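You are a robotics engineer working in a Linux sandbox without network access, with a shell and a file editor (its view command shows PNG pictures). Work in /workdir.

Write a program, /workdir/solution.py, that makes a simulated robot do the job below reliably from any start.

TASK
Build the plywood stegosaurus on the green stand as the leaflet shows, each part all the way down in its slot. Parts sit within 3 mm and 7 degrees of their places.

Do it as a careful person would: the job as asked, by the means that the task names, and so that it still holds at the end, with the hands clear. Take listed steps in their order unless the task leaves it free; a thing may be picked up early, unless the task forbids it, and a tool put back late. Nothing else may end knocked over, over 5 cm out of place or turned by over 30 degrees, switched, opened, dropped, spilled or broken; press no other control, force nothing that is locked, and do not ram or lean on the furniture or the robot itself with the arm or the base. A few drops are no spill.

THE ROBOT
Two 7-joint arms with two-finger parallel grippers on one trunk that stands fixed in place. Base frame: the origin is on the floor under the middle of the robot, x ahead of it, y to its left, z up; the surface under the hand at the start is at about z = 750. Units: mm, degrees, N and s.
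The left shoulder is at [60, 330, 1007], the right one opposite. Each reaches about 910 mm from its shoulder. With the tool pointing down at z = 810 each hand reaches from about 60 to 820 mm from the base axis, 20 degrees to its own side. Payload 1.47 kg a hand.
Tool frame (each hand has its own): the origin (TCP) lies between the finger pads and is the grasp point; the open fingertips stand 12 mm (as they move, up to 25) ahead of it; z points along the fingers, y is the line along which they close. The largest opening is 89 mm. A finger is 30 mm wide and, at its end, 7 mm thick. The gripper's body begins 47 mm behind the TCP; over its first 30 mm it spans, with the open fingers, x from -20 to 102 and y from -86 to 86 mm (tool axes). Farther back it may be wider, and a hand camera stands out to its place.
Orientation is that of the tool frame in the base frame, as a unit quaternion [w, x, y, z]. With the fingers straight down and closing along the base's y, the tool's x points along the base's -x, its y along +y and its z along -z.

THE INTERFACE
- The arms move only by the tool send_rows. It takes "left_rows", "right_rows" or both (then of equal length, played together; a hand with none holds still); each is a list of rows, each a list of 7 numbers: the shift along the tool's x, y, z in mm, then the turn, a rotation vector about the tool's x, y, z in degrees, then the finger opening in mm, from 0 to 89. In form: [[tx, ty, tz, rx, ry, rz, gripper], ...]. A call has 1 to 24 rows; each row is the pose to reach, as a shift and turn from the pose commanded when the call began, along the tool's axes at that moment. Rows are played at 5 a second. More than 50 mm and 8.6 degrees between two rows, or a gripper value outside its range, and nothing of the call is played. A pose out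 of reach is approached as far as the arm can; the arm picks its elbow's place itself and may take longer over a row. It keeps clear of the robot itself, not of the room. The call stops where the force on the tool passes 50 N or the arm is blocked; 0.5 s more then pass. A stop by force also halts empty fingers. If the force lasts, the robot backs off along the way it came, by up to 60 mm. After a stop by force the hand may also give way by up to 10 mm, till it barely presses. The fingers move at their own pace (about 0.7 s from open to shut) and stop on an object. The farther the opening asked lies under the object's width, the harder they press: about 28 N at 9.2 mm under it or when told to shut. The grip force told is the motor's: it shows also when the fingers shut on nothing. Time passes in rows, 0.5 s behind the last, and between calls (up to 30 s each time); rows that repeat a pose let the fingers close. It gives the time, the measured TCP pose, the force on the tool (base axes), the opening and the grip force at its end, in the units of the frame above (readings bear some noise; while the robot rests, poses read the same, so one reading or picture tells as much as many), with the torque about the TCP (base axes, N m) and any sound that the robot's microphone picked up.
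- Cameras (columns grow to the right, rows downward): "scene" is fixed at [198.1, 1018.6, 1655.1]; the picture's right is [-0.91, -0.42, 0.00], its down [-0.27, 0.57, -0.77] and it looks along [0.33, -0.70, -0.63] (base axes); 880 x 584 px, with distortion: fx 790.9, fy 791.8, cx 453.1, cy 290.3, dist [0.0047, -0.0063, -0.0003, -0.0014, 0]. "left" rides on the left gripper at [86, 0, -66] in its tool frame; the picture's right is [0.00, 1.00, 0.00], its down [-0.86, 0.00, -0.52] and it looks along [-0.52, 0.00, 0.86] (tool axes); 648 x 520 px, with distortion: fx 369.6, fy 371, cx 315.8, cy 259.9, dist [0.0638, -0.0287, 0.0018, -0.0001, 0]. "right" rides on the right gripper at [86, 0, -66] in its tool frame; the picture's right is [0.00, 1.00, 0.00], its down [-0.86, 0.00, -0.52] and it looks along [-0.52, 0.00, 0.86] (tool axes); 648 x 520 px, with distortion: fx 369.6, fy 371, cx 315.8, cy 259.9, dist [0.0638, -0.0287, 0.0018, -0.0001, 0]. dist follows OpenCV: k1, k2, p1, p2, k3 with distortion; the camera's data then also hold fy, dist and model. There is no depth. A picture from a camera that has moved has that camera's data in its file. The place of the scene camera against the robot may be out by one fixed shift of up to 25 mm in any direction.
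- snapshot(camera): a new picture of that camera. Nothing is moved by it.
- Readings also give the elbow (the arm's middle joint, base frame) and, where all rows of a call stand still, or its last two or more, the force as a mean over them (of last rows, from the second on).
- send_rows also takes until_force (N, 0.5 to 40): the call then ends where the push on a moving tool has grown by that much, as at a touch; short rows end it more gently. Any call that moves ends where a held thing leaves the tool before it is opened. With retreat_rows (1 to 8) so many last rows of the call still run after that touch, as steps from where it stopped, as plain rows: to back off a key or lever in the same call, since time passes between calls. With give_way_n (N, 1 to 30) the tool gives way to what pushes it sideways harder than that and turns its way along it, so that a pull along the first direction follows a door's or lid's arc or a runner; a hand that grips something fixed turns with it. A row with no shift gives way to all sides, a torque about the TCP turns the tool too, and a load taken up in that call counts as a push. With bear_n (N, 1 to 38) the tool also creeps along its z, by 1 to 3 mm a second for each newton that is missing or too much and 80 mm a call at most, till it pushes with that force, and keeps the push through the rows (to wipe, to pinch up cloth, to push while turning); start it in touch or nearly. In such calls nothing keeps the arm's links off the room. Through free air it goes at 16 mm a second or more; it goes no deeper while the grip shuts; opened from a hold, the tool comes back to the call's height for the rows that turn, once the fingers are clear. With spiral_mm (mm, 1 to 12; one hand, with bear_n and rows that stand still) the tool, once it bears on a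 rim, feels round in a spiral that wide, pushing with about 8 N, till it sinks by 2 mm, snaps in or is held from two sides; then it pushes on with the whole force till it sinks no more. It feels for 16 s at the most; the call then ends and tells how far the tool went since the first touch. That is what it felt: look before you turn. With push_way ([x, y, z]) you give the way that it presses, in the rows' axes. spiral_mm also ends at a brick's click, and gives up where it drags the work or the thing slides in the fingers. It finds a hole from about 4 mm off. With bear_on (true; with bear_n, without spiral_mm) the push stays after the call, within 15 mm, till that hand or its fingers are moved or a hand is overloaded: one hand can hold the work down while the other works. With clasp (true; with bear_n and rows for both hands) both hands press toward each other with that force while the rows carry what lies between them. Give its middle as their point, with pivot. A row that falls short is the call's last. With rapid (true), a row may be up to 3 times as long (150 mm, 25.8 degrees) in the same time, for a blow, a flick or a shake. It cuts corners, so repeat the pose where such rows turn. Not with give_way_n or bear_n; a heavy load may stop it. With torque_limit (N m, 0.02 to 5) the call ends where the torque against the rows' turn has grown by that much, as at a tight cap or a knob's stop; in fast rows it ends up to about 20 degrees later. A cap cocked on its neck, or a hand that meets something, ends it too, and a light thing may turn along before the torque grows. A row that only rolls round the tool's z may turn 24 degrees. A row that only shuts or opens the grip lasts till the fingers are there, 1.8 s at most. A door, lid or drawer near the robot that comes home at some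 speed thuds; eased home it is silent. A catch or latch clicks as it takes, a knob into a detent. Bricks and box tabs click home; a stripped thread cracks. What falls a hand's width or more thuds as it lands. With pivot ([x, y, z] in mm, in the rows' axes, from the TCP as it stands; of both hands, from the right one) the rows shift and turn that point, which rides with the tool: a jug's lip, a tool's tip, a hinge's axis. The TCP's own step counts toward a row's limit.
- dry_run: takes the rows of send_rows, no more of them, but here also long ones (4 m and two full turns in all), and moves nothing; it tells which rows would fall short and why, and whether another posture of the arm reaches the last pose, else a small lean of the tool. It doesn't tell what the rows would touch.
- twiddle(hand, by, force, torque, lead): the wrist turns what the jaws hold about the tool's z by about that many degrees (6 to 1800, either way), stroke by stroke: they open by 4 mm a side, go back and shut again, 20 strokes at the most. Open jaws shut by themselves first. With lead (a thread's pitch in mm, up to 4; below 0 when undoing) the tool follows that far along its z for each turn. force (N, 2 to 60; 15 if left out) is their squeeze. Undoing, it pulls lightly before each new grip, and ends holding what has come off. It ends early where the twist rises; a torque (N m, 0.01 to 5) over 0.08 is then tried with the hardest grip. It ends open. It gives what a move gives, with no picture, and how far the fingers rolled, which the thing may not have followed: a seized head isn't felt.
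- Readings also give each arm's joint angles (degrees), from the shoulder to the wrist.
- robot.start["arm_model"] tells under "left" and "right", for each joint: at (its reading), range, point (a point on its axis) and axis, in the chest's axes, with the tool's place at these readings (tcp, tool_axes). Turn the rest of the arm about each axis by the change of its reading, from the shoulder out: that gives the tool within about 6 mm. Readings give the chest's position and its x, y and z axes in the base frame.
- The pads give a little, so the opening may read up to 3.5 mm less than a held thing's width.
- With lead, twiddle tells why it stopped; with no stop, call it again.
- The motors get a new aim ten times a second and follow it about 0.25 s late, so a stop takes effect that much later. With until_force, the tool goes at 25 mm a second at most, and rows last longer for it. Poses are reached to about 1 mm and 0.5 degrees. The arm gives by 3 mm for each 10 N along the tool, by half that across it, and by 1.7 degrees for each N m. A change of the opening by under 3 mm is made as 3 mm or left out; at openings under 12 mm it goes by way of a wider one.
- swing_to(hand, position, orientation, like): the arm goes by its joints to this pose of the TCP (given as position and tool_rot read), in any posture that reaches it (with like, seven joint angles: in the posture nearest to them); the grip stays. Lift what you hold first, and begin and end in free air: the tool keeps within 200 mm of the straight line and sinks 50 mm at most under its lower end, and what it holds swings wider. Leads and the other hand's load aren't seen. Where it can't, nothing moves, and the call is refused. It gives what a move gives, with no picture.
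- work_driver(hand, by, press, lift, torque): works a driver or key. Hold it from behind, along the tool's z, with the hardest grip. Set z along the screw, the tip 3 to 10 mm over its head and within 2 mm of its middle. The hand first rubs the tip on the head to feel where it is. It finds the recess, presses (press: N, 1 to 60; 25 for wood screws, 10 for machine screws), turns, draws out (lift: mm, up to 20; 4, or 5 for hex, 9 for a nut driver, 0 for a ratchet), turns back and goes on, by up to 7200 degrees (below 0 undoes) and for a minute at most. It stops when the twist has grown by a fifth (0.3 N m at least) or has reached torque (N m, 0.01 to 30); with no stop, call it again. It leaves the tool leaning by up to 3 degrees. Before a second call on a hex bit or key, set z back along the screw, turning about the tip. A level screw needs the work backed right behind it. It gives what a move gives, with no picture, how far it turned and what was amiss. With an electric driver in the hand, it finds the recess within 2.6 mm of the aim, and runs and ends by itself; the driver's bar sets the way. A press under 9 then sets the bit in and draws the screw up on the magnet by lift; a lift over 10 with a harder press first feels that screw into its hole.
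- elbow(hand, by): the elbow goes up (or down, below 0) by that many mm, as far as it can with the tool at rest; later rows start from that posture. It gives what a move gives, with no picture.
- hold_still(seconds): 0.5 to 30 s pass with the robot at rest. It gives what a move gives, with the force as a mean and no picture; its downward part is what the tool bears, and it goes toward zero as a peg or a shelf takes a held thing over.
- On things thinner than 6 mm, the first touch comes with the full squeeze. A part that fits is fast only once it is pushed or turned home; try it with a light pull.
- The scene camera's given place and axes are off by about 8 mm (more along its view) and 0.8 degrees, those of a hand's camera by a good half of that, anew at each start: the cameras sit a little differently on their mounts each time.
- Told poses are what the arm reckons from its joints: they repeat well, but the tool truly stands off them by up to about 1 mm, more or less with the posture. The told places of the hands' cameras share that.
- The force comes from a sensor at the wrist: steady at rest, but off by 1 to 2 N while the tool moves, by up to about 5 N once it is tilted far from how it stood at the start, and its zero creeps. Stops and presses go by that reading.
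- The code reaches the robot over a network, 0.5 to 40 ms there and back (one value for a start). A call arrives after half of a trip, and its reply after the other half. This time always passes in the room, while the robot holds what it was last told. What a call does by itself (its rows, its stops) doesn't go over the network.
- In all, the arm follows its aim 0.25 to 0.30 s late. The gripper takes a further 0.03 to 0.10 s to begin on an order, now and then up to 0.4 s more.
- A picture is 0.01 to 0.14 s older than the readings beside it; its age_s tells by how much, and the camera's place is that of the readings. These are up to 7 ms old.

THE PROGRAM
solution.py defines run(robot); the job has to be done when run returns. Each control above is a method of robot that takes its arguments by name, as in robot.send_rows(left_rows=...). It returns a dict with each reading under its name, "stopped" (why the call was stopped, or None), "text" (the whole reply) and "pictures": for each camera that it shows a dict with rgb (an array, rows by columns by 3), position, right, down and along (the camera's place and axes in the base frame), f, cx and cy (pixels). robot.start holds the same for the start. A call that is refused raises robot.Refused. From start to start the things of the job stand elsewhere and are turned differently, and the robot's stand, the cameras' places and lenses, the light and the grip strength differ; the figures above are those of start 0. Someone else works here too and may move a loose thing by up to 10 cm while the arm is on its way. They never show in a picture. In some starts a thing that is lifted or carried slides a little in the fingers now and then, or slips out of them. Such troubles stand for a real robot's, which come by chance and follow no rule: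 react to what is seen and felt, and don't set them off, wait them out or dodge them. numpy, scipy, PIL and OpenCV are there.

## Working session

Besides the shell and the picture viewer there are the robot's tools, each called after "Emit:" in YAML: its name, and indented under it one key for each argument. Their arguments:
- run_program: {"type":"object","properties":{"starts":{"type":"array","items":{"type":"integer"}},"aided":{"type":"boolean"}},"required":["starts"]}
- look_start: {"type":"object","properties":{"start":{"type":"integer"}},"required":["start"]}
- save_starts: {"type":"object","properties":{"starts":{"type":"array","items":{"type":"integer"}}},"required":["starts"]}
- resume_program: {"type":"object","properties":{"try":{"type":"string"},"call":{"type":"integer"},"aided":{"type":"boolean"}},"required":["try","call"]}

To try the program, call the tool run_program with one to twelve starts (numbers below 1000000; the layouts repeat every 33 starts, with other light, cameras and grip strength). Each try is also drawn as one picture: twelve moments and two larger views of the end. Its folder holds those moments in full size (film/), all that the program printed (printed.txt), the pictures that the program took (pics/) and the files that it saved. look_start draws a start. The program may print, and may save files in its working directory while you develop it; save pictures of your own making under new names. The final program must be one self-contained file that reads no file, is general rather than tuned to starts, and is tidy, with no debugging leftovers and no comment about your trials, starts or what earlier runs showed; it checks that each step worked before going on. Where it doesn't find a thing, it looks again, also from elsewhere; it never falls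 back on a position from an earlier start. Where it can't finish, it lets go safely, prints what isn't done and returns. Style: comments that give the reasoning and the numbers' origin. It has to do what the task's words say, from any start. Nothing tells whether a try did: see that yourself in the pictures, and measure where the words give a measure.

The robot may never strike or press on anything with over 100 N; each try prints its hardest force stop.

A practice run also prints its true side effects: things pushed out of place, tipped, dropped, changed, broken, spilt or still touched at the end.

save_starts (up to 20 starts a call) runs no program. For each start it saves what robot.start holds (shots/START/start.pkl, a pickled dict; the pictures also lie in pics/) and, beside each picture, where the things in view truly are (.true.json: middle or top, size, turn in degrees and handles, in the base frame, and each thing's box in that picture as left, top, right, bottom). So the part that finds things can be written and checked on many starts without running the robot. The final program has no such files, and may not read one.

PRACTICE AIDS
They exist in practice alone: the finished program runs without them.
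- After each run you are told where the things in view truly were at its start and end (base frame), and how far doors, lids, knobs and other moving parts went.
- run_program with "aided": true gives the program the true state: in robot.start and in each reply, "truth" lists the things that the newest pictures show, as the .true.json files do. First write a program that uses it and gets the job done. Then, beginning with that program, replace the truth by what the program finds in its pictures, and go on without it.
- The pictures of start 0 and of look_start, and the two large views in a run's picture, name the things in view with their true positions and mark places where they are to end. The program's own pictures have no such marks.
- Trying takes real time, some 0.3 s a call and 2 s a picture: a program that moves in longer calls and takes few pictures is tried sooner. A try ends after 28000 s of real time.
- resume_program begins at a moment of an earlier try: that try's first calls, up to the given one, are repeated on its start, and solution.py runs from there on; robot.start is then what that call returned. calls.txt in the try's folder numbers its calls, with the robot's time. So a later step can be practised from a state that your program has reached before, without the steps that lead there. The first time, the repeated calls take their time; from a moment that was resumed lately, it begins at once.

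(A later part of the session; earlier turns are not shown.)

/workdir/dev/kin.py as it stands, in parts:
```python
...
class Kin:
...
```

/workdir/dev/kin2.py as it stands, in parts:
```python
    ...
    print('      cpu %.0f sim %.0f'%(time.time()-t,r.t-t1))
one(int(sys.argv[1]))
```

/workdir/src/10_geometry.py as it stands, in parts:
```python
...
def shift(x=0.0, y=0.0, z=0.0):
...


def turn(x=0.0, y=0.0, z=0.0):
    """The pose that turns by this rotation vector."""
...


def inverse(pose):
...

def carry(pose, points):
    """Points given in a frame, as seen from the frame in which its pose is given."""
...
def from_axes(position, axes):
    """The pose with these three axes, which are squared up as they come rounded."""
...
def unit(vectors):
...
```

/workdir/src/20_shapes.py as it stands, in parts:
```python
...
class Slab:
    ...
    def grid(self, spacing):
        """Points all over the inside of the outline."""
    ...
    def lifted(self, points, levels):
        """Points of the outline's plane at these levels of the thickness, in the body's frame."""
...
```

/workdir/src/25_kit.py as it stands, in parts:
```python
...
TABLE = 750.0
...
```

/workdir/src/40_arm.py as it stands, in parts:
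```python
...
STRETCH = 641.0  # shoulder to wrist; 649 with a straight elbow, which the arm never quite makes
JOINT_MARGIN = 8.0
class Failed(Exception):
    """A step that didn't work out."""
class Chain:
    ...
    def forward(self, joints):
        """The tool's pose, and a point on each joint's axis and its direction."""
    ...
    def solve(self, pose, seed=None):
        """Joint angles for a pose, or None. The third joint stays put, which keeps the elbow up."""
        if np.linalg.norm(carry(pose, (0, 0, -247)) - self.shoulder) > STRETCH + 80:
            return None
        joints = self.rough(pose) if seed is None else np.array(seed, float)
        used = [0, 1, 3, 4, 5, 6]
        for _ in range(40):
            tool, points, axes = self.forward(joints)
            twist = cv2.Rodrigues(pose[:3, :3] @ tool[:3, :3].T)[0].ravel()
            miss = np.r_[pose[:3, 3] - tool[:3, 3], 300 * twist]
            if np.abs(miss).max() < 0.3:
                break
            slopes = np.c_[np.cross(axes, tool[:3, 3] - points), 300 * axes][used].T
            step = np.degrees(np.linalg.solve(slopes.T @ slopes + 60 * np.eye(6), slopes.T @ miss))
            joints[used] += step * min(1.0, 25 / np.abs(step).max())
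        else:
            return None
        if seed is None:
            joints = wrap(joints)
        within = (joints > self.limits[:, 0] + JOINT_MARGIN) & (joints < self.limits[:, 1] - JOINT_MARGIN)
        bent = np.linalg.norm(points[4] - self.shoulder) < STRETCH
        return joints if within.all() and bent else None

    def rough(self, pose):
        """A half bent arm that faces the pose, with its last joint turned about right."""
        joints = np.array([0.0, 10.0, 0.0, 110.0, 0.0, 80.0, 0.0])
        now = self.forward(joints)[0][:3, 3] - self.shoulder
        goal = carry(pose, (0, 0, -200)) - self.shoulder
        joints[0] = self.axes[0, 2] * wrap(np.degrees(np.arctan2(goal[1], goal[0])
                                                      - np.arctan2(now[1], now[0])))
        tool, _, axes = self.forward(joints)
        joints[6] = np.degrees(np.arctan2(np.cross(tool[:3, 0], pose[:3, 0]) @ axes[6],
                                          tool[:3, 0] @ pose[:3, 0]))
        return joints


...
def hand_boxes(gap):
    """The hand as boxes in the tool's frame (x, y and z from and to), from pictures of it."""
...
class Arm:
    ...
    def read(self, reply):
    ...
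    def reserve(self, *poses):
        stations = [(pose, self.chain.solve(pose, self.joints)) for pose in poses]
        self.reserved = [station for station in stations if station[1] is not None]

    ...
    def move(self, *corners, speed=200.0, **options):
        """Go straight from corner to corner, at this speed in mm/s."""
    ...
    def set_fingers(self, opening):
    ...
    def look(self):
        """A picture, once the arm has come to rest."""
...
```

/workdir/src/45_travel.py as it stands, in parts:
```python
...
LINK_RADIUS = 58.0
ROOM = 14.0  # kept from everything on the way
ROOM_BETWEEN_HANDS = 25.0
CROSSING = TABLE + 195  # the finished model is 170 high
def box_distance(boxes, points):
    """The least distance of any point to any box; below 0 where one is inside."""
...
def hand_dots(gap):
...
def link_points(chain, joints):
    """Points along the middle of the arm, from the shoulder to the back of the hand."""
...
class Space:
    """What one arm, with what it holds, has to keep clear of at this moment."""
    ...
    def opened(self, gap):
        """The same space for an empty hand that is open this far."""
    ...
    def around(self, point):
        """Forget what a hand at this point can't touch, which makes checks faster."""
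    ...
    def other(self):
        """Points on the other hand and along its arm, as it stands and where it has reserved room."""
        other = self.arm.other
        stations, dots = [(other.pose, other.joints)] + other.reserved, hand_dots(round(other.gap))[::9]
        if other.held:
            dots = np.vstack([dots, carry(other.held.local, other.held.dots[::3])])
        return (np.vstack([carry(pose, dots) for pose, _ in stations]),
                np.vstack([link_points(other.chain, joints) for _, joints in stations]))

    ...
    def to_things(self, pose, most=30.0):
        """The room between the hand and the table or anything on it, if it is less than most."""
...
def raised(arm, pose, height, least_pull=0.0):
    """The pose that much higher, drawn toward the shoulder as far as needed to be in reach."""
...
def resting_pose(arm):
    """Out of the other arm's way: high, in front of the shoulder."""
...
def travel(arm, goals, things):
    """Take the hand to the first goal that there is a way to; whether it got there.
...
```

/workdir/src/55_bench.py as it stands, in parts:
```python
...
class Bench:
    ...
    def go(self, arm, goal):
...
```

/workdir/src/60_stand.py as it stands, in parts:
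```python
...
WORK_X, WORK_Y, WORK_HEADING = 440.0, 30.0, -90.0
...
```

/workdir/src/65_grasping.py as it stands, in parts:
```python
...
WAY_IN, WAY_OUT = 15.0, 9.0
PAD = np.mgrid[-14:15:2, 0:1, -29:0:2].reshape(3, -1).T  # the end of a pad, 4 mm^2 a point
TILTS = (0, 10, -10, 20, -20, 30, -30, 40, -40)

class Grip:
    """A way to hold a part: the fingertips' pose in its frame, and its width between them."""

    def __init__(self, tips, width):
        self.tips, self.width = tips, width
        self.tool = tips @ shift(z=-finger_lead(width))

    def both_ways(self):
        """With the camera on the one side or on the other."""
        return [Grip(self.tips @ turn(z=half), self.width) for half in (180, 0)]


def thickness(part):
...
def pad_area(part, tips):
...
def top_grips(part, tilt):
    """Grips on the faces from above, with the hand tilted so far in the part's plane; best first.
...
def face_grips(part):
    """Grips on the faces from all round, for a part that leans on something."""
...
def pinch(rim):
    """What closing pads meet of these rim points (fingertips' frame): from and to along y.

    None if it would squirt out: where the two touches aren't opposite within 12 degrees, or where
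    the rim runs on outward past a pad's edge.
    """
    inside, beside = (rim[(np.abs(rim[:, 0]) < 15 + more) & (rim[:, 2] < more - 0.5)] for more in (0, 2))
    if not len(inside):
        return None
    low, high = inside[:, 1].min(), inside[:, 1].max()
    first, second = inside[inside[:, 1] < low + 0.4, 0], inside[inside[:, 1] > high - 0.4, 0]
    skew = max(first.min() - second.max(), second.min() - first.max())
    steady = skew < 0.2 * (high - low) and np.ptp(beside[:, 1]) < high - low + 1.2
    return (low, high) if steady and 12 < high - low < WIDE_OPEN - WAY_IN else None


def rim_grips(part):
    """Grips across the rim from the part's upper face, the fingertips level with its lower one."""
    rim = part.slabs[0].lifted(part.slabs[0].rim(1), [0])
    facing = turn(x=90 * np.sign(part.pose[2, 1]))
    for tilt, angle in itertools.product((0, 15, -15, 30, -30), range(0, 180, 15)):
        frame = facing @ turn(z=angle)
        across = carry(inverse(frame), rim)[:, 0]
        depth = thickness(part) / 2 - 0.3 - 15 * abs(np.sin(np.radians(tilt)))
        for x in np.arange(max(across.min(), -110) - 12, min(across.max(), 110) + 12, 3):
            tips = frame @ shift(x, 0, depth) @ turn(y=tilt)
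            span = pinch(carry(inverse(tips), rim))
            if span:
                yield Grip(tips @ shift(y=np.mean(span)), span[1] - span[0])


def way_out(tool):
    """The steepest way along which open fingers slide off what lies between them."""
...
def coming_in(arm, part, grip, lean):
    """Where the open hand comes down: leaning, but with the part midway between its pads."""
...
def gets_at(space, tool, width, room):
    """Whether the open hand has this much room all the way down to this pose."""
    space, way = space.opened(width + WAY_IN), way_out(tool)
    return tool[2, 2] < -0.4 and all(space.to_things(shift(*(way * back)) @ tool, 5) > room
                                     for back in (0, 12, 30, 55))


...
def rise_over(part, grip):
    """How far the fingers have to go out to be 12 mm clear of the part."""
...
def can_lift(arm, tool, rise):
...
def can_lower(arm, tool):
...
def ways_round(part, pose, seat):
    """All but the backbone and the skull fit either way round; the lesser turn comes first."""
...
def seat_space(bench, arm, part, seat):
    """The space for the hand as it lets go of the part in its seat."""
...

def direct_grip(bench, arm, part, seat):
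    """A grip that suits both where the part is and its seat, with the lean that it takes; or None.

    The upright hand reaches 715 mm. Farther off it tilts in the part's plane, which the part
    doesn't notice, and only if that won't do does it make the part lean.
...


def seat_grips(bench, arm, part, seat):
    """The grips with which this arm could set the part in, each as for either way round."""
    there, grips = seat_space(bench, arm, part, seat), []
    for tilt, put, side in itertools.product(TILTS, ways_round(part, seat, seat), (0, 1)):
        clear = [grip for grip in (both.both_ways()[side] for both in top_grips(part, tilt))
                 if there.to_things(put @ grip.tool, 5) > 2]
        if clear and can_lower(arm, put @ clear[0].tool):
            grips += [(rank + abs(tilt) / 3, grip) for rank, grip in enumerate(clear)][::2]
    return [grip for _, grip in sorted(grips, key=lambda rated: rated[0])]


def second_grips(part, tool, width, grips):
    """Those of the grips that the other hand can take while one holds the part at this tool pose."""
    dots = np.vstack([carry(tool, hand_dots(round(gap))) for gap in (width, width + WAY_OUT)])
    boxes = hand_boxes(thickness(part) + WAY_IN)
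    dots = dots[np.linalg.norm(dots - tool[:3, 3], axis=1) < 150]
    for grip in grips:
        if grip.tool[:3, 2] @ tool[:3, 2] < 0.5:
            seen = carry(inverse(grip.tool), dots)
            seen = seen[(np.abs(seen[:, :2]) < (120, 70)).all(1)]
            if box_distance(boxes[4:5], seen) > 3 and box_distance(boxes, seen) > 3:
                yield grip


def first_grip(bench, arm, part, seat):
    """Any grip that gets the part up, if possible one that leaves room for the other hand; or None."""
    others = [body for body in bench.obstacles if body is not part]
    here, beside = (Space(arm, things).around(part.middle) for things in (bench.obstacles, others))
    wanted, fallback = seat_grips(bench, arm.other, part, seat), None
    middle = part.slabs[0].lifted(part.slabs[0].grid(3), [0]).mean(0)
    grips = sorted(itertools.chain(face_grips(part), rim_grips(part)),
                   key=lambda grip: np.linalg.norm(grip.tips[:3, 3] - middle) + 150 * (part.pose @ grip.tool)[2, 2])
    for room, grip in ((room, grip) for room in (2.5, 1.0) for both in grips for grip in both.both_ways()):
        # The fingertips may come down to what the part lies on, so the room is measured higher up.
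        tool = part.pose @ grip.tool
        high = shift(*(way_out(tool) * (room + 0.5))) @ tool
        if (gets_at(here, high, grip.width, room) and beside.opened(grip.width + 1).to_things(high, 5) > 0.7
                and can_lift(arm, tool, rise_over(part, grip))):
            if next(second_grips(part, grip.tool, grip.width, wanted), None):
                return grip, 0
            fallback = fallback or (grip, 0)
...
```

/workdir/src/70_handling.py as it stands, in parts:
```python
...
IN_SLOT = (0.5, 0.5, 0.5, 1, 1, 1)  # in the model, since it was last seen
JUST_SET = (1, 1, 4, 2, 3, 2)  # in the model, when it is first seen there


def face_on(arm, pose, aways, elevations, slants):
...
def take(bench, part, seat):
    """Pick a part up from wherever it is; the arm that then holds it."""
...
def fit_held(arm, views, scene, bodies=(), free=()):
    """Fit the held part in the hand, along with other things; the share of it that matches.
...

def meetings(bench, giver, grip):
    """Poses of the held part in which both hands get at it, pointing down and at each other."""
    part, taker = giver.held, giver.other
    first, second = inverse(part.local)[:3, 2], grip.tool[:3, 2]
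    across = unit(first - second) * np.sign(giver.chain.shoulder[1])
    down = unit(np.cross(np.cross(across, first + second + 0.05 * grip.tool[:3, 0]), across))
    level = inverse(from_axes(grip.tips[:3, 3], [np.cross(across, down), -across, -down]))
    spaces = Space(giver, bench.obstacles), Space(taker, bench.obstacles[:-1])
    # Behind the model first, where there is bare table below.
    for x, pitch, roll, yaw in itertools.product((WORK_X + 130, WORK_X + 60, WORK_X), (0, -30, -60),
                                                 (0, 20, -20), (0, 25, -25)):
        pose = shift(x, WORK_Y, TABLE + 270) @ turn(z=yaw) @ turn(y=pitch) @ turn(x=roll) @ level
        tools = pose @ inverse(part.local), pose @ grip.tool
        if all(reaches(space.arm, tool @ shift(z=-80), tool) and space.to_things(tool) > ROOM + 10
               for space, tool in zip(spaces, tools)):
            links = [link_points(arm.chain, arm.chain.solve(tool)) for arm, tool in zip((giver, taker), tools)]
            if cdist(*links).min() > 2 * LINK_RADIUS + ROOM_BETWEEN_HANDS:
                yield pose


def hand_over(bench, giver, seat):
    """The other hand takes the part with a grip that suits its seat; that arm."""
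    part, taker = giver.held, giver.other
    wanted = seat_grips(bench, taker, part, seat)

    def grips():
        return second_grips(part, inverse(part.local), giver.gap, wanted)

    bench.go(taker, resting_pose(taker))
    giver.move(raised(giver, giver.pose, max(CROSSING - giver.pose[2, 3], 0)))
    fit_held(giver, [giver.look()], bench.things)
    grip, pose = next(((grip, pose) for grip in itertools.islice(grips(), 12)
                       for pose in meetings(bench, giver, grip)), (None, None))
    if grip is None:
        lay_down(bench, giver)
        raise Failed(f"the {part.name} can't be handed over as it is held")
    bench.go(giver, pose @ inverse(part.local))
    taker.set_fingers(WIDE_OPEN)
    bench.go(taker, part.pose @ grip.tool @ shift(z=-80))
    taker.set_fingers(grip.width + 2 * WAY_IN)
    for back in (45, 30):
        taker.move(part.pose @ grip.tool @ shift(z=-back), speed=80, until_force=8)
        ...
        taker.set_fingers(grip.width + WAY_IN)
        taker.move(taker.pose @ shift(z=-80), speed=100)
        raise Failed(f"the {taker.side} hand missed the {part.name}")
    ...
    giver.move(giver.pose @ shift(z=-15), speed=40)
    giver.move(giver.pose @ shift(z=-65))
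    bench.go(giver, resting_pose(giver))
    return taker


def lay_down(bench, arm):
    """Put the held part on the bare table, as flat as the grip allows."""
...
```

```bash
cd /workdir; ls src; cut -c1-160 /tmp/k2.txt | tail -32; echo; tail -8 /tmp/k3.txt | cut -c1-160; ps aux | grep python | head
```

```text
10_geometry.py
20_shapes.py
25_kit.py
30_vision.py
40_arm.py
45_travel.py
50_finding.py
55_bench.py
58_search.py
60_stand.py
65_grasping.py
70_handling.py
75_building.py
80_run.py
      cpu 10 sim 73
short rib [419.08 264.51 752.5 ]
  pick short rib left [-7.74  2.2  43.35] [0. 1. 0.] [-0.5  -0.    0.87] w 59 lean 0 t 657
   SHORT right [ 558.49   61.62 1077.  ] [ 18.03  54.21   0.    31.43  51.97 111.57 172.81]
   SHORT right [ 557.64   61.42 1076.9 ] [ 18.03  54.21   0.    31.43  51.97 111.57 172.81]
   SHORT right [ 561.67   51.54 1078.59] [ 18.03  54.21   0.    31.43  51.97 111.57 172.81]
   SHORT right [ 574.69   35.32 1091.32] [ 18.03  54.21   0.    31.43  51.97 111.57 172.81]
the right hand missed the short rib; trying again
the right hand didn't get through; trying again
   GAVE UP
      cpu 51 sim 58
wide ring [709.09 -92.65 752.5 ]
  pick wide ring right [-2.01 -2.2  21.01] [ 0. -1.  0.] [ 0.5  -0.   -0.87] w 45 lean 0 t 715
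the right hand didn't get through; trying again
  pick wide ring right [-2.01 -2.2  21.01] [ 0. -1.  0.] [ 0.5  -0.   -0.87] w 45 lean 0 t 715
the right hand didn't get through; trying again
   GAVE UP
      cpu 125 sim 0
wide ring [563.24 121.38 752.5 ]
  pick wide ring left [ 0.9   2.2  19.65] [0. 1. 0.] [1. 0. 0.] w 39 lean 0 t 715
the left hand didn't get through; trying again
  pick wide ring left [ 0.9   2.2  19.65] [0. 1. 0.] [1. 0. 0.] w 39 lean 0 t 715
the left hand didn't get through; trying again
   GAVE UP
      cpu 63 sim 0
narrow ring [628.88 207.19 752.5 ]
  pick narrow ring left [ 0.65 -2.2  14.51] [ 0. -1.  0.] [0.87 0.   0.5 ] w 35 lean 0 t 715
the right hand didn't get through; trying again
the right hand didn't get through; trying again
   GAVE UP
      cpu 38 sim 14
spikes [624.53 -92.   752.5 ]

      cpu 46 sim 76
short rib [443.51 237.34 752.5 ]
  pick short rib left [-5.1 -5.3 27.4] [0.5  0.87 0.  ] [-0.87  0.5  -0.  ] w 55 lean 0 t 706
      cpu 63 sim 70
wide ring [428.96 258.69 752.5 ]
  pick wide ring left [-2.1   5.3  19.16] [-0.5  -0.87  0.  ] [-0.87  0.5   0.  ] w 38 lean 0 t 776
      cpu 43 sim 69
wide ring [562.57 125.52 752.5 ]
agent     4562  0.0  0.0   4320  2700 ?        S    21:51   0:00 grep python
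```

```bash
cd /workdir && export OMP_NUM_THREADS=1; sed -i 's/^one(int(sys.argv\[1\]))/one(int(sys.argv[1]),int(sys.argv[3]) if len(sys.argv)>3 else 20)/' dev/kin2.py; V=1 timeout 300 python3 -u -m cProfile -o /tmp/prof dev/kin2.py 1 1 5 > /tmp/k2.txt 2>&1; python3 -c "
import pstats; pstats.Stats('/tmp/prof').sort_stats('cumtime').print_stats(32)" | tail -36 | cut -c1-150
```

```text
   ncalls  tottime  percall  cumtime  percall filename:lineno(function)
    411/1    0.006    0.000  155.488  155.488 {built-in method builtins.exec}
        1    0.000    0.000  155.488  155.488 dev/kin2.py:1(<module>)
        1    0.000    0.000  154.957  154.957 <string>:6(one)
        5    0.006    0.001  151.967   30.393 dev/kin2.py:5(fit_part)
        5    0.000    0.000  151.776   30.355 /workdir/src/80_run.py:27(fit_part)
        5    0.016    0.003  140.110   28.022 /workdir/src/70_handling.py:40(take)
       10    0.890    0.089  128.151   12.815 /workdir/src/65_grasping.py:155(direct_grip)
   365986    0.532    0.000  106.204    0.000 /workdir/src/45_travel.py:81(to_things)
   371710   16.734    0.000  103.732    0.000 /workdir/src/45_travel.py:76(hand_distance)
  2777805   59.125    0.000   59.125    0.000 {method 'reduce' of 'numpy.ufunc' objects}
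   374160   15.393    0.000   53.247    0.000 /workdir/src/45_travel.py:13(box_distance)
   696912    0.276    0.000   26.989    0.000 {method 'max' of 'numpy.ndarray' objects}
   379246    0.182    0.000   19.250    0.000 {method 'all' of 'numpy.ndarray' objects}
       10    0.079    0.008   16.491    1.649 /workdir/src/65_grasping.py:176(seat_grips)
  1817540   15.457    0.000   16.024    0.000 /workdir/src/10_geometry.py:37(carry)
   329098    2.886    0.000   14.352    0.000 /workdir/src/65_grasping.py:105(coming_in)
        5    0.001    0.000   11.185    2.237 /workdir/src/65_grasping.py:200(first_grip)
     6411    1.006    0.000   10.926    0.002 /workdir/src/40_arm.py:40(solve)
        5    0.004    0.001   10.203    2.041 <string>:27(hand_over)
        5    0.002    0.000   10.199    2.040 /workdir/src/70_handling.py:147(hand_over)
     4279    0.016    0.000   10.075    0.002 /workdir/src/65_grasping.py:118(reaches)
   239784    0.217    0.000    8.202    0.000 /workdir/src/65_grasping.py:111(gets_at)
   329103    1.082    0.000    7.082    0.000 /workdir/src/65_grasping.py:99(leaned)
    56368    3.649    0.000    6.469    0.000 /workdir/src/40_arm.py:28(forward)
  1049214    3.901    0.000    5.759    0.000 /workdir/src/10_geometry.py:30(inverse)
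   239869    0.351    0.000    5.747    0.000 /workdir/src/45_travel.py:49(opened)
      414    0.260    0.001    5.111    0.012 /workdir/src/65_grasping.py:35(top_grips)
   921606    5.053    0.000    5.053    0.000 {Rodrigues}
       67    0.005    0.000    4.719    0.070 /workdir/src/45_travel.py:171(travel)
```

```bash
cd /workdir && export OMP_NUM_THREADS=1; python3 - <<'EOF'
exec(open('/workdir/dev/kin.py').read())
r=Kin(4); c=r.ch['right']; print(c.limits.T, c.at)
for j4 in (20,25,30,35,40,45,50): 
    t,p,a=c.forward(np.array([0,50,0,j4,0,70,0.])); print(j4,np.linalg.norm(p[4]-c.shoulder))
j=np.array([18.03,54.21,0.,31.43,51.97,111.57,172.81]); print(c.forward(j)[0])
EOF
```

```text
[[-175. -116. -175.   -3. -175.  -95. -175.]
 [ 175.  118.  175.  181.  175.  178.  175.]] [  78.83  -34.76  -46.12  123.18  -24.44   83.17 -138.53]
20 648.6550400928253
25 648.755523815268
30 647.6294504898523
35 645.2790075362201
40 641.7087617274939
45 636.9256524540515
50 630.9389815921646
[[  -0.77   -0.35   -0.53  564.02]
 [  -0.63    0.49    0.6    47.24]
 [   0.06    0.8    -0.6  1079.31]
 [   0.      0.      0.      1.  ]]
```

```bash
cd /workdir && export OMP_NUM_THREADS=1; python3 - <<'EOF'
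p='/workdir/src/40_arm.py'; s=open(p).read()
old=s[s.index("        within = (joints >"):s.index("    def rough(")]
new='''        bent = np.linalg.norm(points[4] - self.shoulder) < STRETCH
        return joints if bent and self.ease(joints) > JOINT_MARGIN else None

    def ease(self, joints):
        """Degrees to the nearest joint limit, or to a straight wrist, at which the arm loses a freedom."""
        return min(*(joints - self.limits[:, 0]), *(self.limits[:, 1] - joints), abs(joints[5]) - 5)

'''
s=s.replace(old,new)
s=s.replace('''        stations = [(pose, self.chain.solve(pose, self.joints)) for pose in poses]
''','''        """Stay where you are, with room to go to these poses."""
        stations = [(pose, self.chain.solve(pose, self.joints)) for pose in poses]
''').replace("self.reserved = [station for station in stations if station[1] is not None]","self.reserved = [(self.pose, self.joints)] + [each for each in stations if each[1] is not None]")
open(p,'w').write(s)

p='/workdir/src/65_grasping.py'; s=open(p).read()
old=s[s.index("def direct_grip("):]
new='''def seat_grips(bench, arm, part, seat):
    """For each tilt, lists of the grips with which this arm could set the part in, with their room.

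    There is a list for each way round of the part and of the hand. They are worked out on demand.
    """
    space = seat_space(bench, arm, part, seat)

    @functools.cache
    def lists(tilt):
        grips, found = [grip.both_ways() for grip in top_grips(part, tilt)], []
        for put, side in itertools.product(ways_round(part, part.pose, seat), (0, 1)):
            rooms = [(both[side], space.to_things(put @ both[side].tool, 5)) for both in grips]
            rooms = [(grip, room) for grip, room in rooms if room > 1]
            if rooms and can_lower(arm, put @ rooms[0][0].tool):
                found.append(rooms)
        return found
    return lists


def direct_grip(bench, arm, part, seat):
    """A grip that suits both where the part is and its seat, with the lean that it takes; or None.

    The upright hand reaches 715 mm. Farther off it tilts in the part's plane, which the part
    doesn't notice, and only if that won't do does it make the part lean.
    """
    here, lists = Space(arm, bench.obstacles).around(part.middle), seat_grips(bench, arm, part, seat)
    far = np.hypot(*(part.middle - arm.chain.shoulder)[:2]) > 660
    slants = sorted(itertools.product(range(0, 11 if far else 1, 2), TILTS), key=lambda s: 12 * s[0] + abs(s[1]))
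    for least, (lean, tilt) in itertools.product((2.5, 1.0), slants):
        if (part.pose @ turn(y=tilt))[2, 2] < STEEP:
            continue
        for rooms in lists(tilt):
            tools = ((grip, coming_in(arm, part, grip, lean)) for grip, room in rooms if room > least)
            clear = ((grip, tool) for grip, tool in tools if gets_at(here, tool, grip.width, least))
            for grip, tool in itertools.islice(clear, 1):
                if can_lift(arm, tool, rise_over(part, grip)):
                    return grip, lean
    return None


class Takers:
    """The grips with which an arm could take a part out of the other hand and set it in."""

    def __init__(self, bench, arm, part, seat):
        lists = seat_grips(bench, arm, part, seat)
        rated = [(rank + abs(tilt) / 2, grip) for tilt in (0, 20, -20, 40, -40) for rooms in lists(tilt)
                 for rank, (grip, room) in enumerate(rooms) if room > 2 and pad_area(part, grip.tips) > 90]
        self.grips = [grip for _, grip in sorted(rated, key=lambda each: each[0])]
        self.backs = np.array([inverse(grip.tool) for grip in self.grips]).reshape(-1, 4, 4)
        self.boxes = hand_boxes(thickness(part) + WAY_IN)

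    def beside(self, tool, width):
        """Those that leave 3 mm to a hand that holds the part at this pose, and to it as it opens."""
        dots = np.vstack([hand_dots(round(gap)) for gap in (width, width + WAY_OUT)])
        fingers, hand = (carry(tool, dots[dots[:, 2] > back]) for back in (5, -150))
        # A quick sieve first: are the holding fingertips in the way of the taking ones?
        seen = np.abs(self.backs[:, :3, :3] @ fingers[::3].T + self.backs[:, :3, 3:] + [[0], [0], [50]])
        free = ~(seen < [[18], [self.boxes[4, 3] + 3], [self.boxes[4, 5] + 53]]).all(1).any(1)
        across = self.backs[:, 2, :3] @ tool[:3, 2] < 0.5
        for number in np.flatnonzero(free & across)[:30]:
            if box_distance(self.boxes, carry(self.backs[number], hand)) > 3:
                yield self.grips[number]


def first_grip(bench, arm, part, seat):
    """Any grip that gets the part up, if possible one that leaves room for the other hand; or None."""
    others = [body for body in bench.obstacles if body is not part]
    here, beside = (Space(arm, things).around(part.middle) for things in (bench.obstacles, others))
    takers, fallback = Takers(bench, arm.other, part, seat), None
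    middle = part.slabs[0].lifted(part.slabs[0].grid(3), [0]).mean(0)
    grips = sorted(itertools.chain(face_grips(part), rim_grips(part)),
                   key=lambda grip: np.linalg.norm(grip.tips[:3, 3] - middle) + 8 * grip.flaws)
    for room, grip in ((room, grip) for room in (2.5, 1.0) for both in grips for grip in both.both_ways()):
        # The fingertips may come down to what the part lies on, so the room is measured higher up.
        tool = part.pose @ grip.tool
        high = shift(*(way_out(tool) * (room + 0.5))) @ tool
        if gets_at(here, high, grip.width, room) and beside.opened(grip.width + 1).to_things(high, 5) > 0.7:
            useful = next(takers.beside(grip.tool, grip.width), None)
            if (useful or not fallback) and can_lift(arm, tool, rise_over(part, grip)):
                if useful:
                    return grip, 0
                fallback = grip, 0
    return fallback
'''
s=s.replace(old,new)
s=s.replace('''    def __init__(self, tips, width):
        self.tips, self.width = tips, width
''','''    def __init__(self, tips, width, flaws=0.0):
        self.tips, self.width, self.flaws = tips, width, flaws
''').replace("Grip(self.tips @ turn(z=half), self.width)","Grip(self.tips @ turn(z=half), self.width, self.flaws)")
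s=s.replace('''    """What closing pads meet of these rim points (fingertips' frame): from and to along y.
''','''    """What closing pads meet of these rim points (fingertips' frame): from and to along y, and askew.
''').replace("    return (low, high) if steady","    return (low, high, max(skew, -4) / (high - low)) if steady")
s=s.replace('''                yield Grip(tips @ shift(y=np.mean(span)), span[1] - span[0])''','''                low, high, askew = span
                yield Grip(tips @ shift(y=(low + high) / 2), high - low, 2 + abs(tilt) / 5 + 10 * askew)''')
s=s.replace("return tool[2, 2] < -0.4 and all(","return tool[2, 2] < -STEEP and all(")
s=s.replace("TILTS = (0, 10,","STEEP = 0.45  # the hand has to point downward by at least this sine\nTILTS = (0, 10,")
s=s.replace('''    """A way to hold a part: the fingertips' pose in its frame, and its width between them."""''','''    """A way to hold a part: the fingertips' pose in its frame, its width between them, and a rating."""''')
s=s.replace('''    space, way = space.opened(width + WAY_IN), way_out(tool)
    return tool[2, 2] < -STEEP and all(space.to_things(shift(*(way * back)) @ tool, 5) > room
                                     for back in (0, 12, 30, 55))''','''    if tool[2, 2] > -STEEP:
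        return False
    space, way = space.opened(width + WAY_IN), way_out(tool)
    return all(space.to_things(shift(*(way * back)) @ tool, 5) > room for back in (0, 12, 30, 55))''')
open(p,'w').write(s)

p='/workdir/src/70_handling.py'; s=open(p).read()
old=s[s.index("def meetings("):s.index("    for back in (45, 30):")]
new='''def meetings(bench, giver, grip):
    """Poses of the held part in which both hands get at it with ease, pointing down and at each other."""
    part, arms = giver.held, (giver, giver.other)
    first, second = inverse(part.local)[:3, 2], grip.tool[:3, 2]
    across = unit(first - second) * np.sign(giver.chain.shoulder[1])
    down = unit(np.cross(np.cross(across, first + second + 0.05 * grip.tool[:3, 0]), across))
    level = inverse(from_axes(grip.tips[:3, 3], [np.cross(across, down), -across, -down]))
    spaces = [Space(arm, [body for body in bench.obstacles if body is not part]) for arm in arms]
    # Behind the model first, where there is bare table below.
    for x, roll, yaw, pitch in itertools.product((WORK_X + 130, WORK_X + 60), (0, 20, -20), (0, 25, -25), (-20, -50)):
        pose = shift(x, WORK_Y, TABLE + 270) @ turn(z=yaw) @ turn(y=pitch) @ turn(x=roll) @ level
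        tools, links = (pose @ inverse(part.local), pose @ grip.tool), []
        for arm, space, tool in zip(arms, spaces, tools):
            postures = [arm.chain.solve(tool @ shift(z=back)) for back in (-STAND_OFF, 15)]
            if (any(joints is None or arm.chain.ease(joints) < 15 for joints in postures)
                    or np.abs(postures[0] - postures[1]).max() > 60 or space.to_things(tool) < ROOM + 10):
                break
            links.append(link_points(arm.chain, postures[1]))
        if len(links) == 2 and cdist(*links).min() > 2 * LINK_RADIUS + ROOM_BETWEEN_HANDS:
            yield pose


def meet(bench, giver, seat):
    """Bring both hands together for a hand-over; the grip that the other hand is to take."""
    part, taker = giver.held, giver.other
    grips = Takers(bench, taker, part, seat).beside(inverse(part.local), giver.gap)
    plans = ((grip, pose) for grip in itertools.islice(grips, 10)
             for pose in itertools.islice(meetings(bench, giver, grip), 2))
    for grip, pose in itertools.islice(plans, 6):
        giver.reserved = []
        if travel(giver, lambda: [pose @ inverse(part.local)], bench.obstacles):
            giver.reserve()
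            if travel(taker, lambda: [part.pose @ grip.tool @ shift(z=-STAND_OFF)], bench.obstacles):
                return grip
    giver.reserved = []
    lay_down(bench, giver)
    raise Failed(f"the {part.name} can't be handed over as it is held")


def hand_over(bench, giver, seat):
    """The other hand takes the part with a grip that suits its seat; that arm."""
    part, taker = giver.held, giver.other
    bench.go(taker, resting_pose(taker))
    taker.set_fingers(thickness(part) + 2 * WAY_IN)
    giver.move(raised(giver, giver.pose, max(CROSSING - giver.pose[2, 3], 0)))
    fit_held(giver, [giver.look()], bench.things)
    grip = meet(bench, giver, seat)
'''
s=s.replace(old,new)
s=s.replace("taker.move(taker.pose @ shift(z=-80), speed=100)","taker.move(part.pose @ grip.tool @ shift(z=-STAND_OFF), speed=100)")
s=s.replace('''    giver.move(giver.pose @ shift(z=-65))
''','''    giver.move(giver.pose @ shift(z=15 - STAND_OFF))
    giver.reserved = []
    taker.reserve()
''').replace('''    bench.go(giver, resting_pose(giver))
    return taker''','''    travel(giver, lambda: [resting_pose(giver)], bench.obstacles)
    taker.reserved = []
    return taker''')
s=s.replace('''when it is first seen there
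''','''when it is first seen there
STAND_OFF = 95.0  # from here on the hands may come closer to each other than on the way
''')
open(p,'w').write(s)
p='/workdir/src/45_travel.py'; s=open(p).read()
s=s.replace("stations, dots = [(other.pose, other.joints)] + other.reserved, hand_dots","stations, dots = other.reserved or [(other.pose, other.joints)], hand_dots")
open(p,'w').write(s)
EOF
V=1 timeout 500 python3 -u dev/kin2.py 4 0 > /tmp/k2.txt 2>&1 & 
cd /workdir; V=1 timeout 500 python3 -u dev/kin2.py 1 1 > /tmp/k3.txt 2>&1; wait; for f in /tmp/k2.txt /tmp/k3.txt; do tr -s ' ' < $f | tr '\n' '|' | sed 's/\(sim [0-9]*\)|/\1\n/g' | cut -c1-260; done
```

```text
hind leg [596.57 34.89 752.5 ]| pick hind leg left [ 0. -2.2 66. ] [ 0. -1. 0.] [-0. -0. -1.] w 60 lean 0 t 166| cpu 1 sim 57
foreleg [628.03 171.81 752.5 ]| pick foreleg left [-0. -2.2 54. ] [ 0. -1. 0.] [-0. -0. -1.] w 48 lean 0 t 223| cpu 2 sim 62
backbone [425.93 260.74 752.5 ]| pick backbone left [-17. -2.2 52.56] [ 0. -1. 0.] [-1. 0. 0.] w 31 lean 0 t 285| cpu 2 sim 72
long rib [582.06 68.96 752.5 ]| pick long rib left [-0. -2.2 45. ] [ 0. -1. 0.] [-0. -0. -1.] w 60 lean 0 t 357| cpu 3 sim 68
plain rib [577.31 49.35 752.5 ]| pick plain rib left [-0. 2.2 38.4] [0. 1. 0.] [-0. -0. 1.] w 56 lean 0 t 424| cpu 3 sim 71
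plain rib [549.12 164.66 752.5 ]| pick plain rib left [-0. 2.2 38.4] [0. 1. 0.] [-0. -0. 1.] w 56 lean 0 t 496| cpu 4 sim 72
short rib [520.98 267.24 752.5 ]| pick short rib left [-0. 2.2 25.4] [0. 1. 0.] [-0. -0. 1.] w 52 lean 0 t 567| cpu 4 sim 76
short rib [419.08 264.51 752.5 ]| pick short rib left [-7.74 2.2 43.35] [0. 1. 0.] [-0.5 -0. 0.87] w 59 lean 0 t 643| cpu 4 sim 74
wide ring [709.09 -92.65 752.5 ]| pick wide ring right [ 0.9 -2.2 19.65] [ 0. -1. 0.] [-1. 0. 0.] w 39 lean 0 t 717| cpu 4 sim 75
wide ring [563.24 121.38 752.5 ]| pick wide ring left [ 0.9 2.2 19.65] [0. 1. 0.] [1. 0. 0.] w 39 lean 0 t 793| cpu 4 sim 77
narrow ring [628.88 207.19 752.5 ]| pick narrow ring left [ 2.9 -2.2 15.65] [ 0. -1. 0.] [-1. 0. 0.] w 31 lean 0 t 870| cpu 3 sim 67
spikes [624.53 -92. 752.5 ]| pick spikes right [-0. -2.2 -3. ] [ 0. -1. 0.] [-0. -0. -1.] w 24 lean 0 t 937| cpu 2 sim 73
spikes [571.16 29.43 752.5 ]| pick spikes left [ 5.82 2.2 29.4 ] [0. 1. 0.] [ 0.26 0. -0.97] w 49 lean 0 t 1010| cpu 2 sim 71
large plate [579.28 -78.36 752.5 ]| pick large plate right [-2. -2.2 26. ] [ 0. -1. 0.] [-1. 0. 0.] w 52 lean 0 t 1081| cpu 2 sim 69
large plate [593.01 83.63 752.5 ]| pick large plate left [-2. 2.2 26. ] [0. 1. 0.] [-1. 0. -0.] w 52 lean 0 t 1150| cpu 3 sim 68
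small plate [567.89 -62.43 752.5 ]| pick small plate right [ 1. 2.2 21. ] [0. 1. 0.] [-1. 0. -0.] w 42 lean 0 t 1219| cpu 4 sim 78
small plate [ 659.72 -133.85 752.5 ]| pick small plate right [ 1. -2.2 21. ] [ 0. -1. 0.] [-1. 0. 0.] w 42 lean 0 t 1296| cpu 4 sim 71
small plate [679.64 -95.72 752.5 ]| pick small plate right [-1.32 2.2 17.42] [0. 1. 0.] [-0.71 -0. 0.71] w 40 lean 0 t 1367| cpu 4 sim 78
small plate [656.19 -32.84 752.5 ]| pick small plate right [-1.32 2.2 17.42] [0. 1. 0.] [-0.71 -0. 0.71] w 40 lean 0 t 1445| cpu 4 sim 67
skull [634.4 44.28 757.95]| pick skull left [ 6. 7.65 12. ] [0. 1. 0.] [-1. 0. -0.] w 24 lean 0 t 1512| cpu 2 sim 68
4 ['HO hind leg', 'HO foreleg', 'HO backbone', 'HO long rib', 'HO plain rib', 'HO plain rib', 'HO short rib', 'HO short rib', 'HO wide ring', 'HO wide ring', 'HO narrow ring', 'HO spikes', 'HO spikes', 'HO large plate', 'HO large plate', 'HO small plate', 'HO 
hind leg [553.7 276.52 752.5 ]| pick hind leg left [-0. 2.2 65. ] [0. 1. 0.] [-0. -0. 1.] w 60 lean 0 t 174| cpu 2 sim 73
foreleg [580.43 -87.75 752.5 ]| pick foreleg right [-0. -2.2 54. ] [ 0. -1. 0.] [-0. -0. -1.] w 48 lean 0 t 247| cpu 2 sim 75
backbone [477.06 274.11 752.5 ]| pick backbone left [-17. 2.2 52.56] [0. 1. 0.] [-1. 0. -0.] w 31 lean 0 t 322| cpu 2 sim 70
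long rib [571.1 93.88 752.5 ]| pick long rib left [-0. -2.2 45. ] [ 0. -1. 0.] [-0. -0. -1.] w 60 lean 0 t 392| cpu 3 sim 69
plain rib [477.79 291.38 752.5 ]| pick plain rib left [-0. 2.2 38.4] [0. 1. 0.] [ 0. 0. -1.] w 56 lean 0 t 461| cpu 4 sim 72
plain rib [405.57 381.43 752.5 ]| pick plain rib left [-0. 2.2 38.4] [0. 1. 0.] [-0. -0. 1.] w 56 lean 0 t 533| cpu 4 sim 74
short rib [559.94 205.79 752.5 ]| pick short rib left [-0. 2.2 25.4] [0. 1. 0.] [-0. -0. 1.] w 52 lean 0 t 607| cpu 4 sim 80
short rib [443.51 237.34 752.5 ]| pick short rib left [ 3.9 -5.3 41.45] [0.5 0.87 0. ] [-0.87 0.5 -0. ] w 33 lean 0 t 687|the left hand didn't get through; trying again| pick short rib left [ 3.9 -5.3 41.45] [0.5 0.87 0. ] [-0.87 0.5 -0. ] w 33 lean 0 t 698|th
wide ring [428.96 258.69 752.5 ]| pick wide ring left [27.9 -2.2 18.24] [ 0. -1. 0.] [1. 0. 0.] w 36 lean 0 t 698| cpu 4 sim 61
wide ring [562.57 125.52 752.5 ]| pick wide ring left [ 0.9 -2.2 19.65] [ 0. -1. 0.] [1. 0. 0.] w 39 lean 0 t 758| cpu 4 sim 62
narrow ring [650.83 235.79 752.5 ]| pick narrow ring left [ 2.9 2.2 15.65] [0. 1. 0.] [-1. 0. -0.] w 31 lean 0 t 820| cpu 3 sim 69
spikes [601.23 203.25 752.5 ]| pick spikes left [ 0. 2.2 -1.8] [0. 1. 0.] [-0. -0. 1.] w 24 lean 0 t 889| cpu 2 sim 76
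spikes [526.02 242.6 752.5 ]| pick spikes left [ 5.75 -2.2 29.65] [ 0. -1. 0.] [ 0.26 -0. -0.97] w 49 lean 0 t 965| cpu 2 sim 66
large plate [ 386.74 -267.26 752.5 ]| pick large plate right [-2. -2.2 26. ] [ 0. -1. 0.] [-1. 0. 0.] w 52 lean 0 t 1031| cpu 2 sim 67
large plate [ 677.31 -132.5 752.5 ]| pick large plate right [-2. 2.2 26. ] [0. 1. 0.] [1. 0. 0.] w 52 lean 0 t 1097| cpu 3 sim 68
small plate [ 388.12 -273.77 752.5 ]| pick small plate right [ 1. -2.2 21. ] [ 0. -1. 0.] [-1. 0. 0.] w 42 lean 0 t 1165| cpu 4 sim 70
small plate [599.55 78.76 752.5 ]| pick small plate left [ 1. 2.2 21. ] [0. 1. 0.] [-1. 0. -0.] w 42 lean 0 t 1235| cpu 4 sim 74
small plate [567.11 -77.04 752.5 ]| pick small plate right [-2.92 -2.2 19.02] [ 0. -1. 0.] [ 0.71 -0. -0.71] w 40 lean 0 t 1309| cpu 4 sim 76
small plate [575.74 86.66 752.5 ]| pick small plate left [-2.92 -2.2 19.02] [ 0. -1. 0.] [ 0.71 -0. -0.71] w 40 lean 0 t 1384| cpu 4 sim 70
skull [ 397.74 -215.44 757.95]| pick skull right [18. -7.65 12. ] [ 0. -1. 0.] [-1. 0. 0.] w 24 lean 0 t 1455| cpu 3 sim 75
1 ['HO hind leg', 'HO foreleg', 'HO backbone', 'HO long rib', 'HO plain rib', 'HO plain rib', 'HO short rib', 'HO wide ring', 'HO wide ring', 'HO narrow ring', 'HO spikes', 'HO spikes', 'HO large plate', 'HO large plate', 'HO small plate', 'HO small plate', 'H
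```

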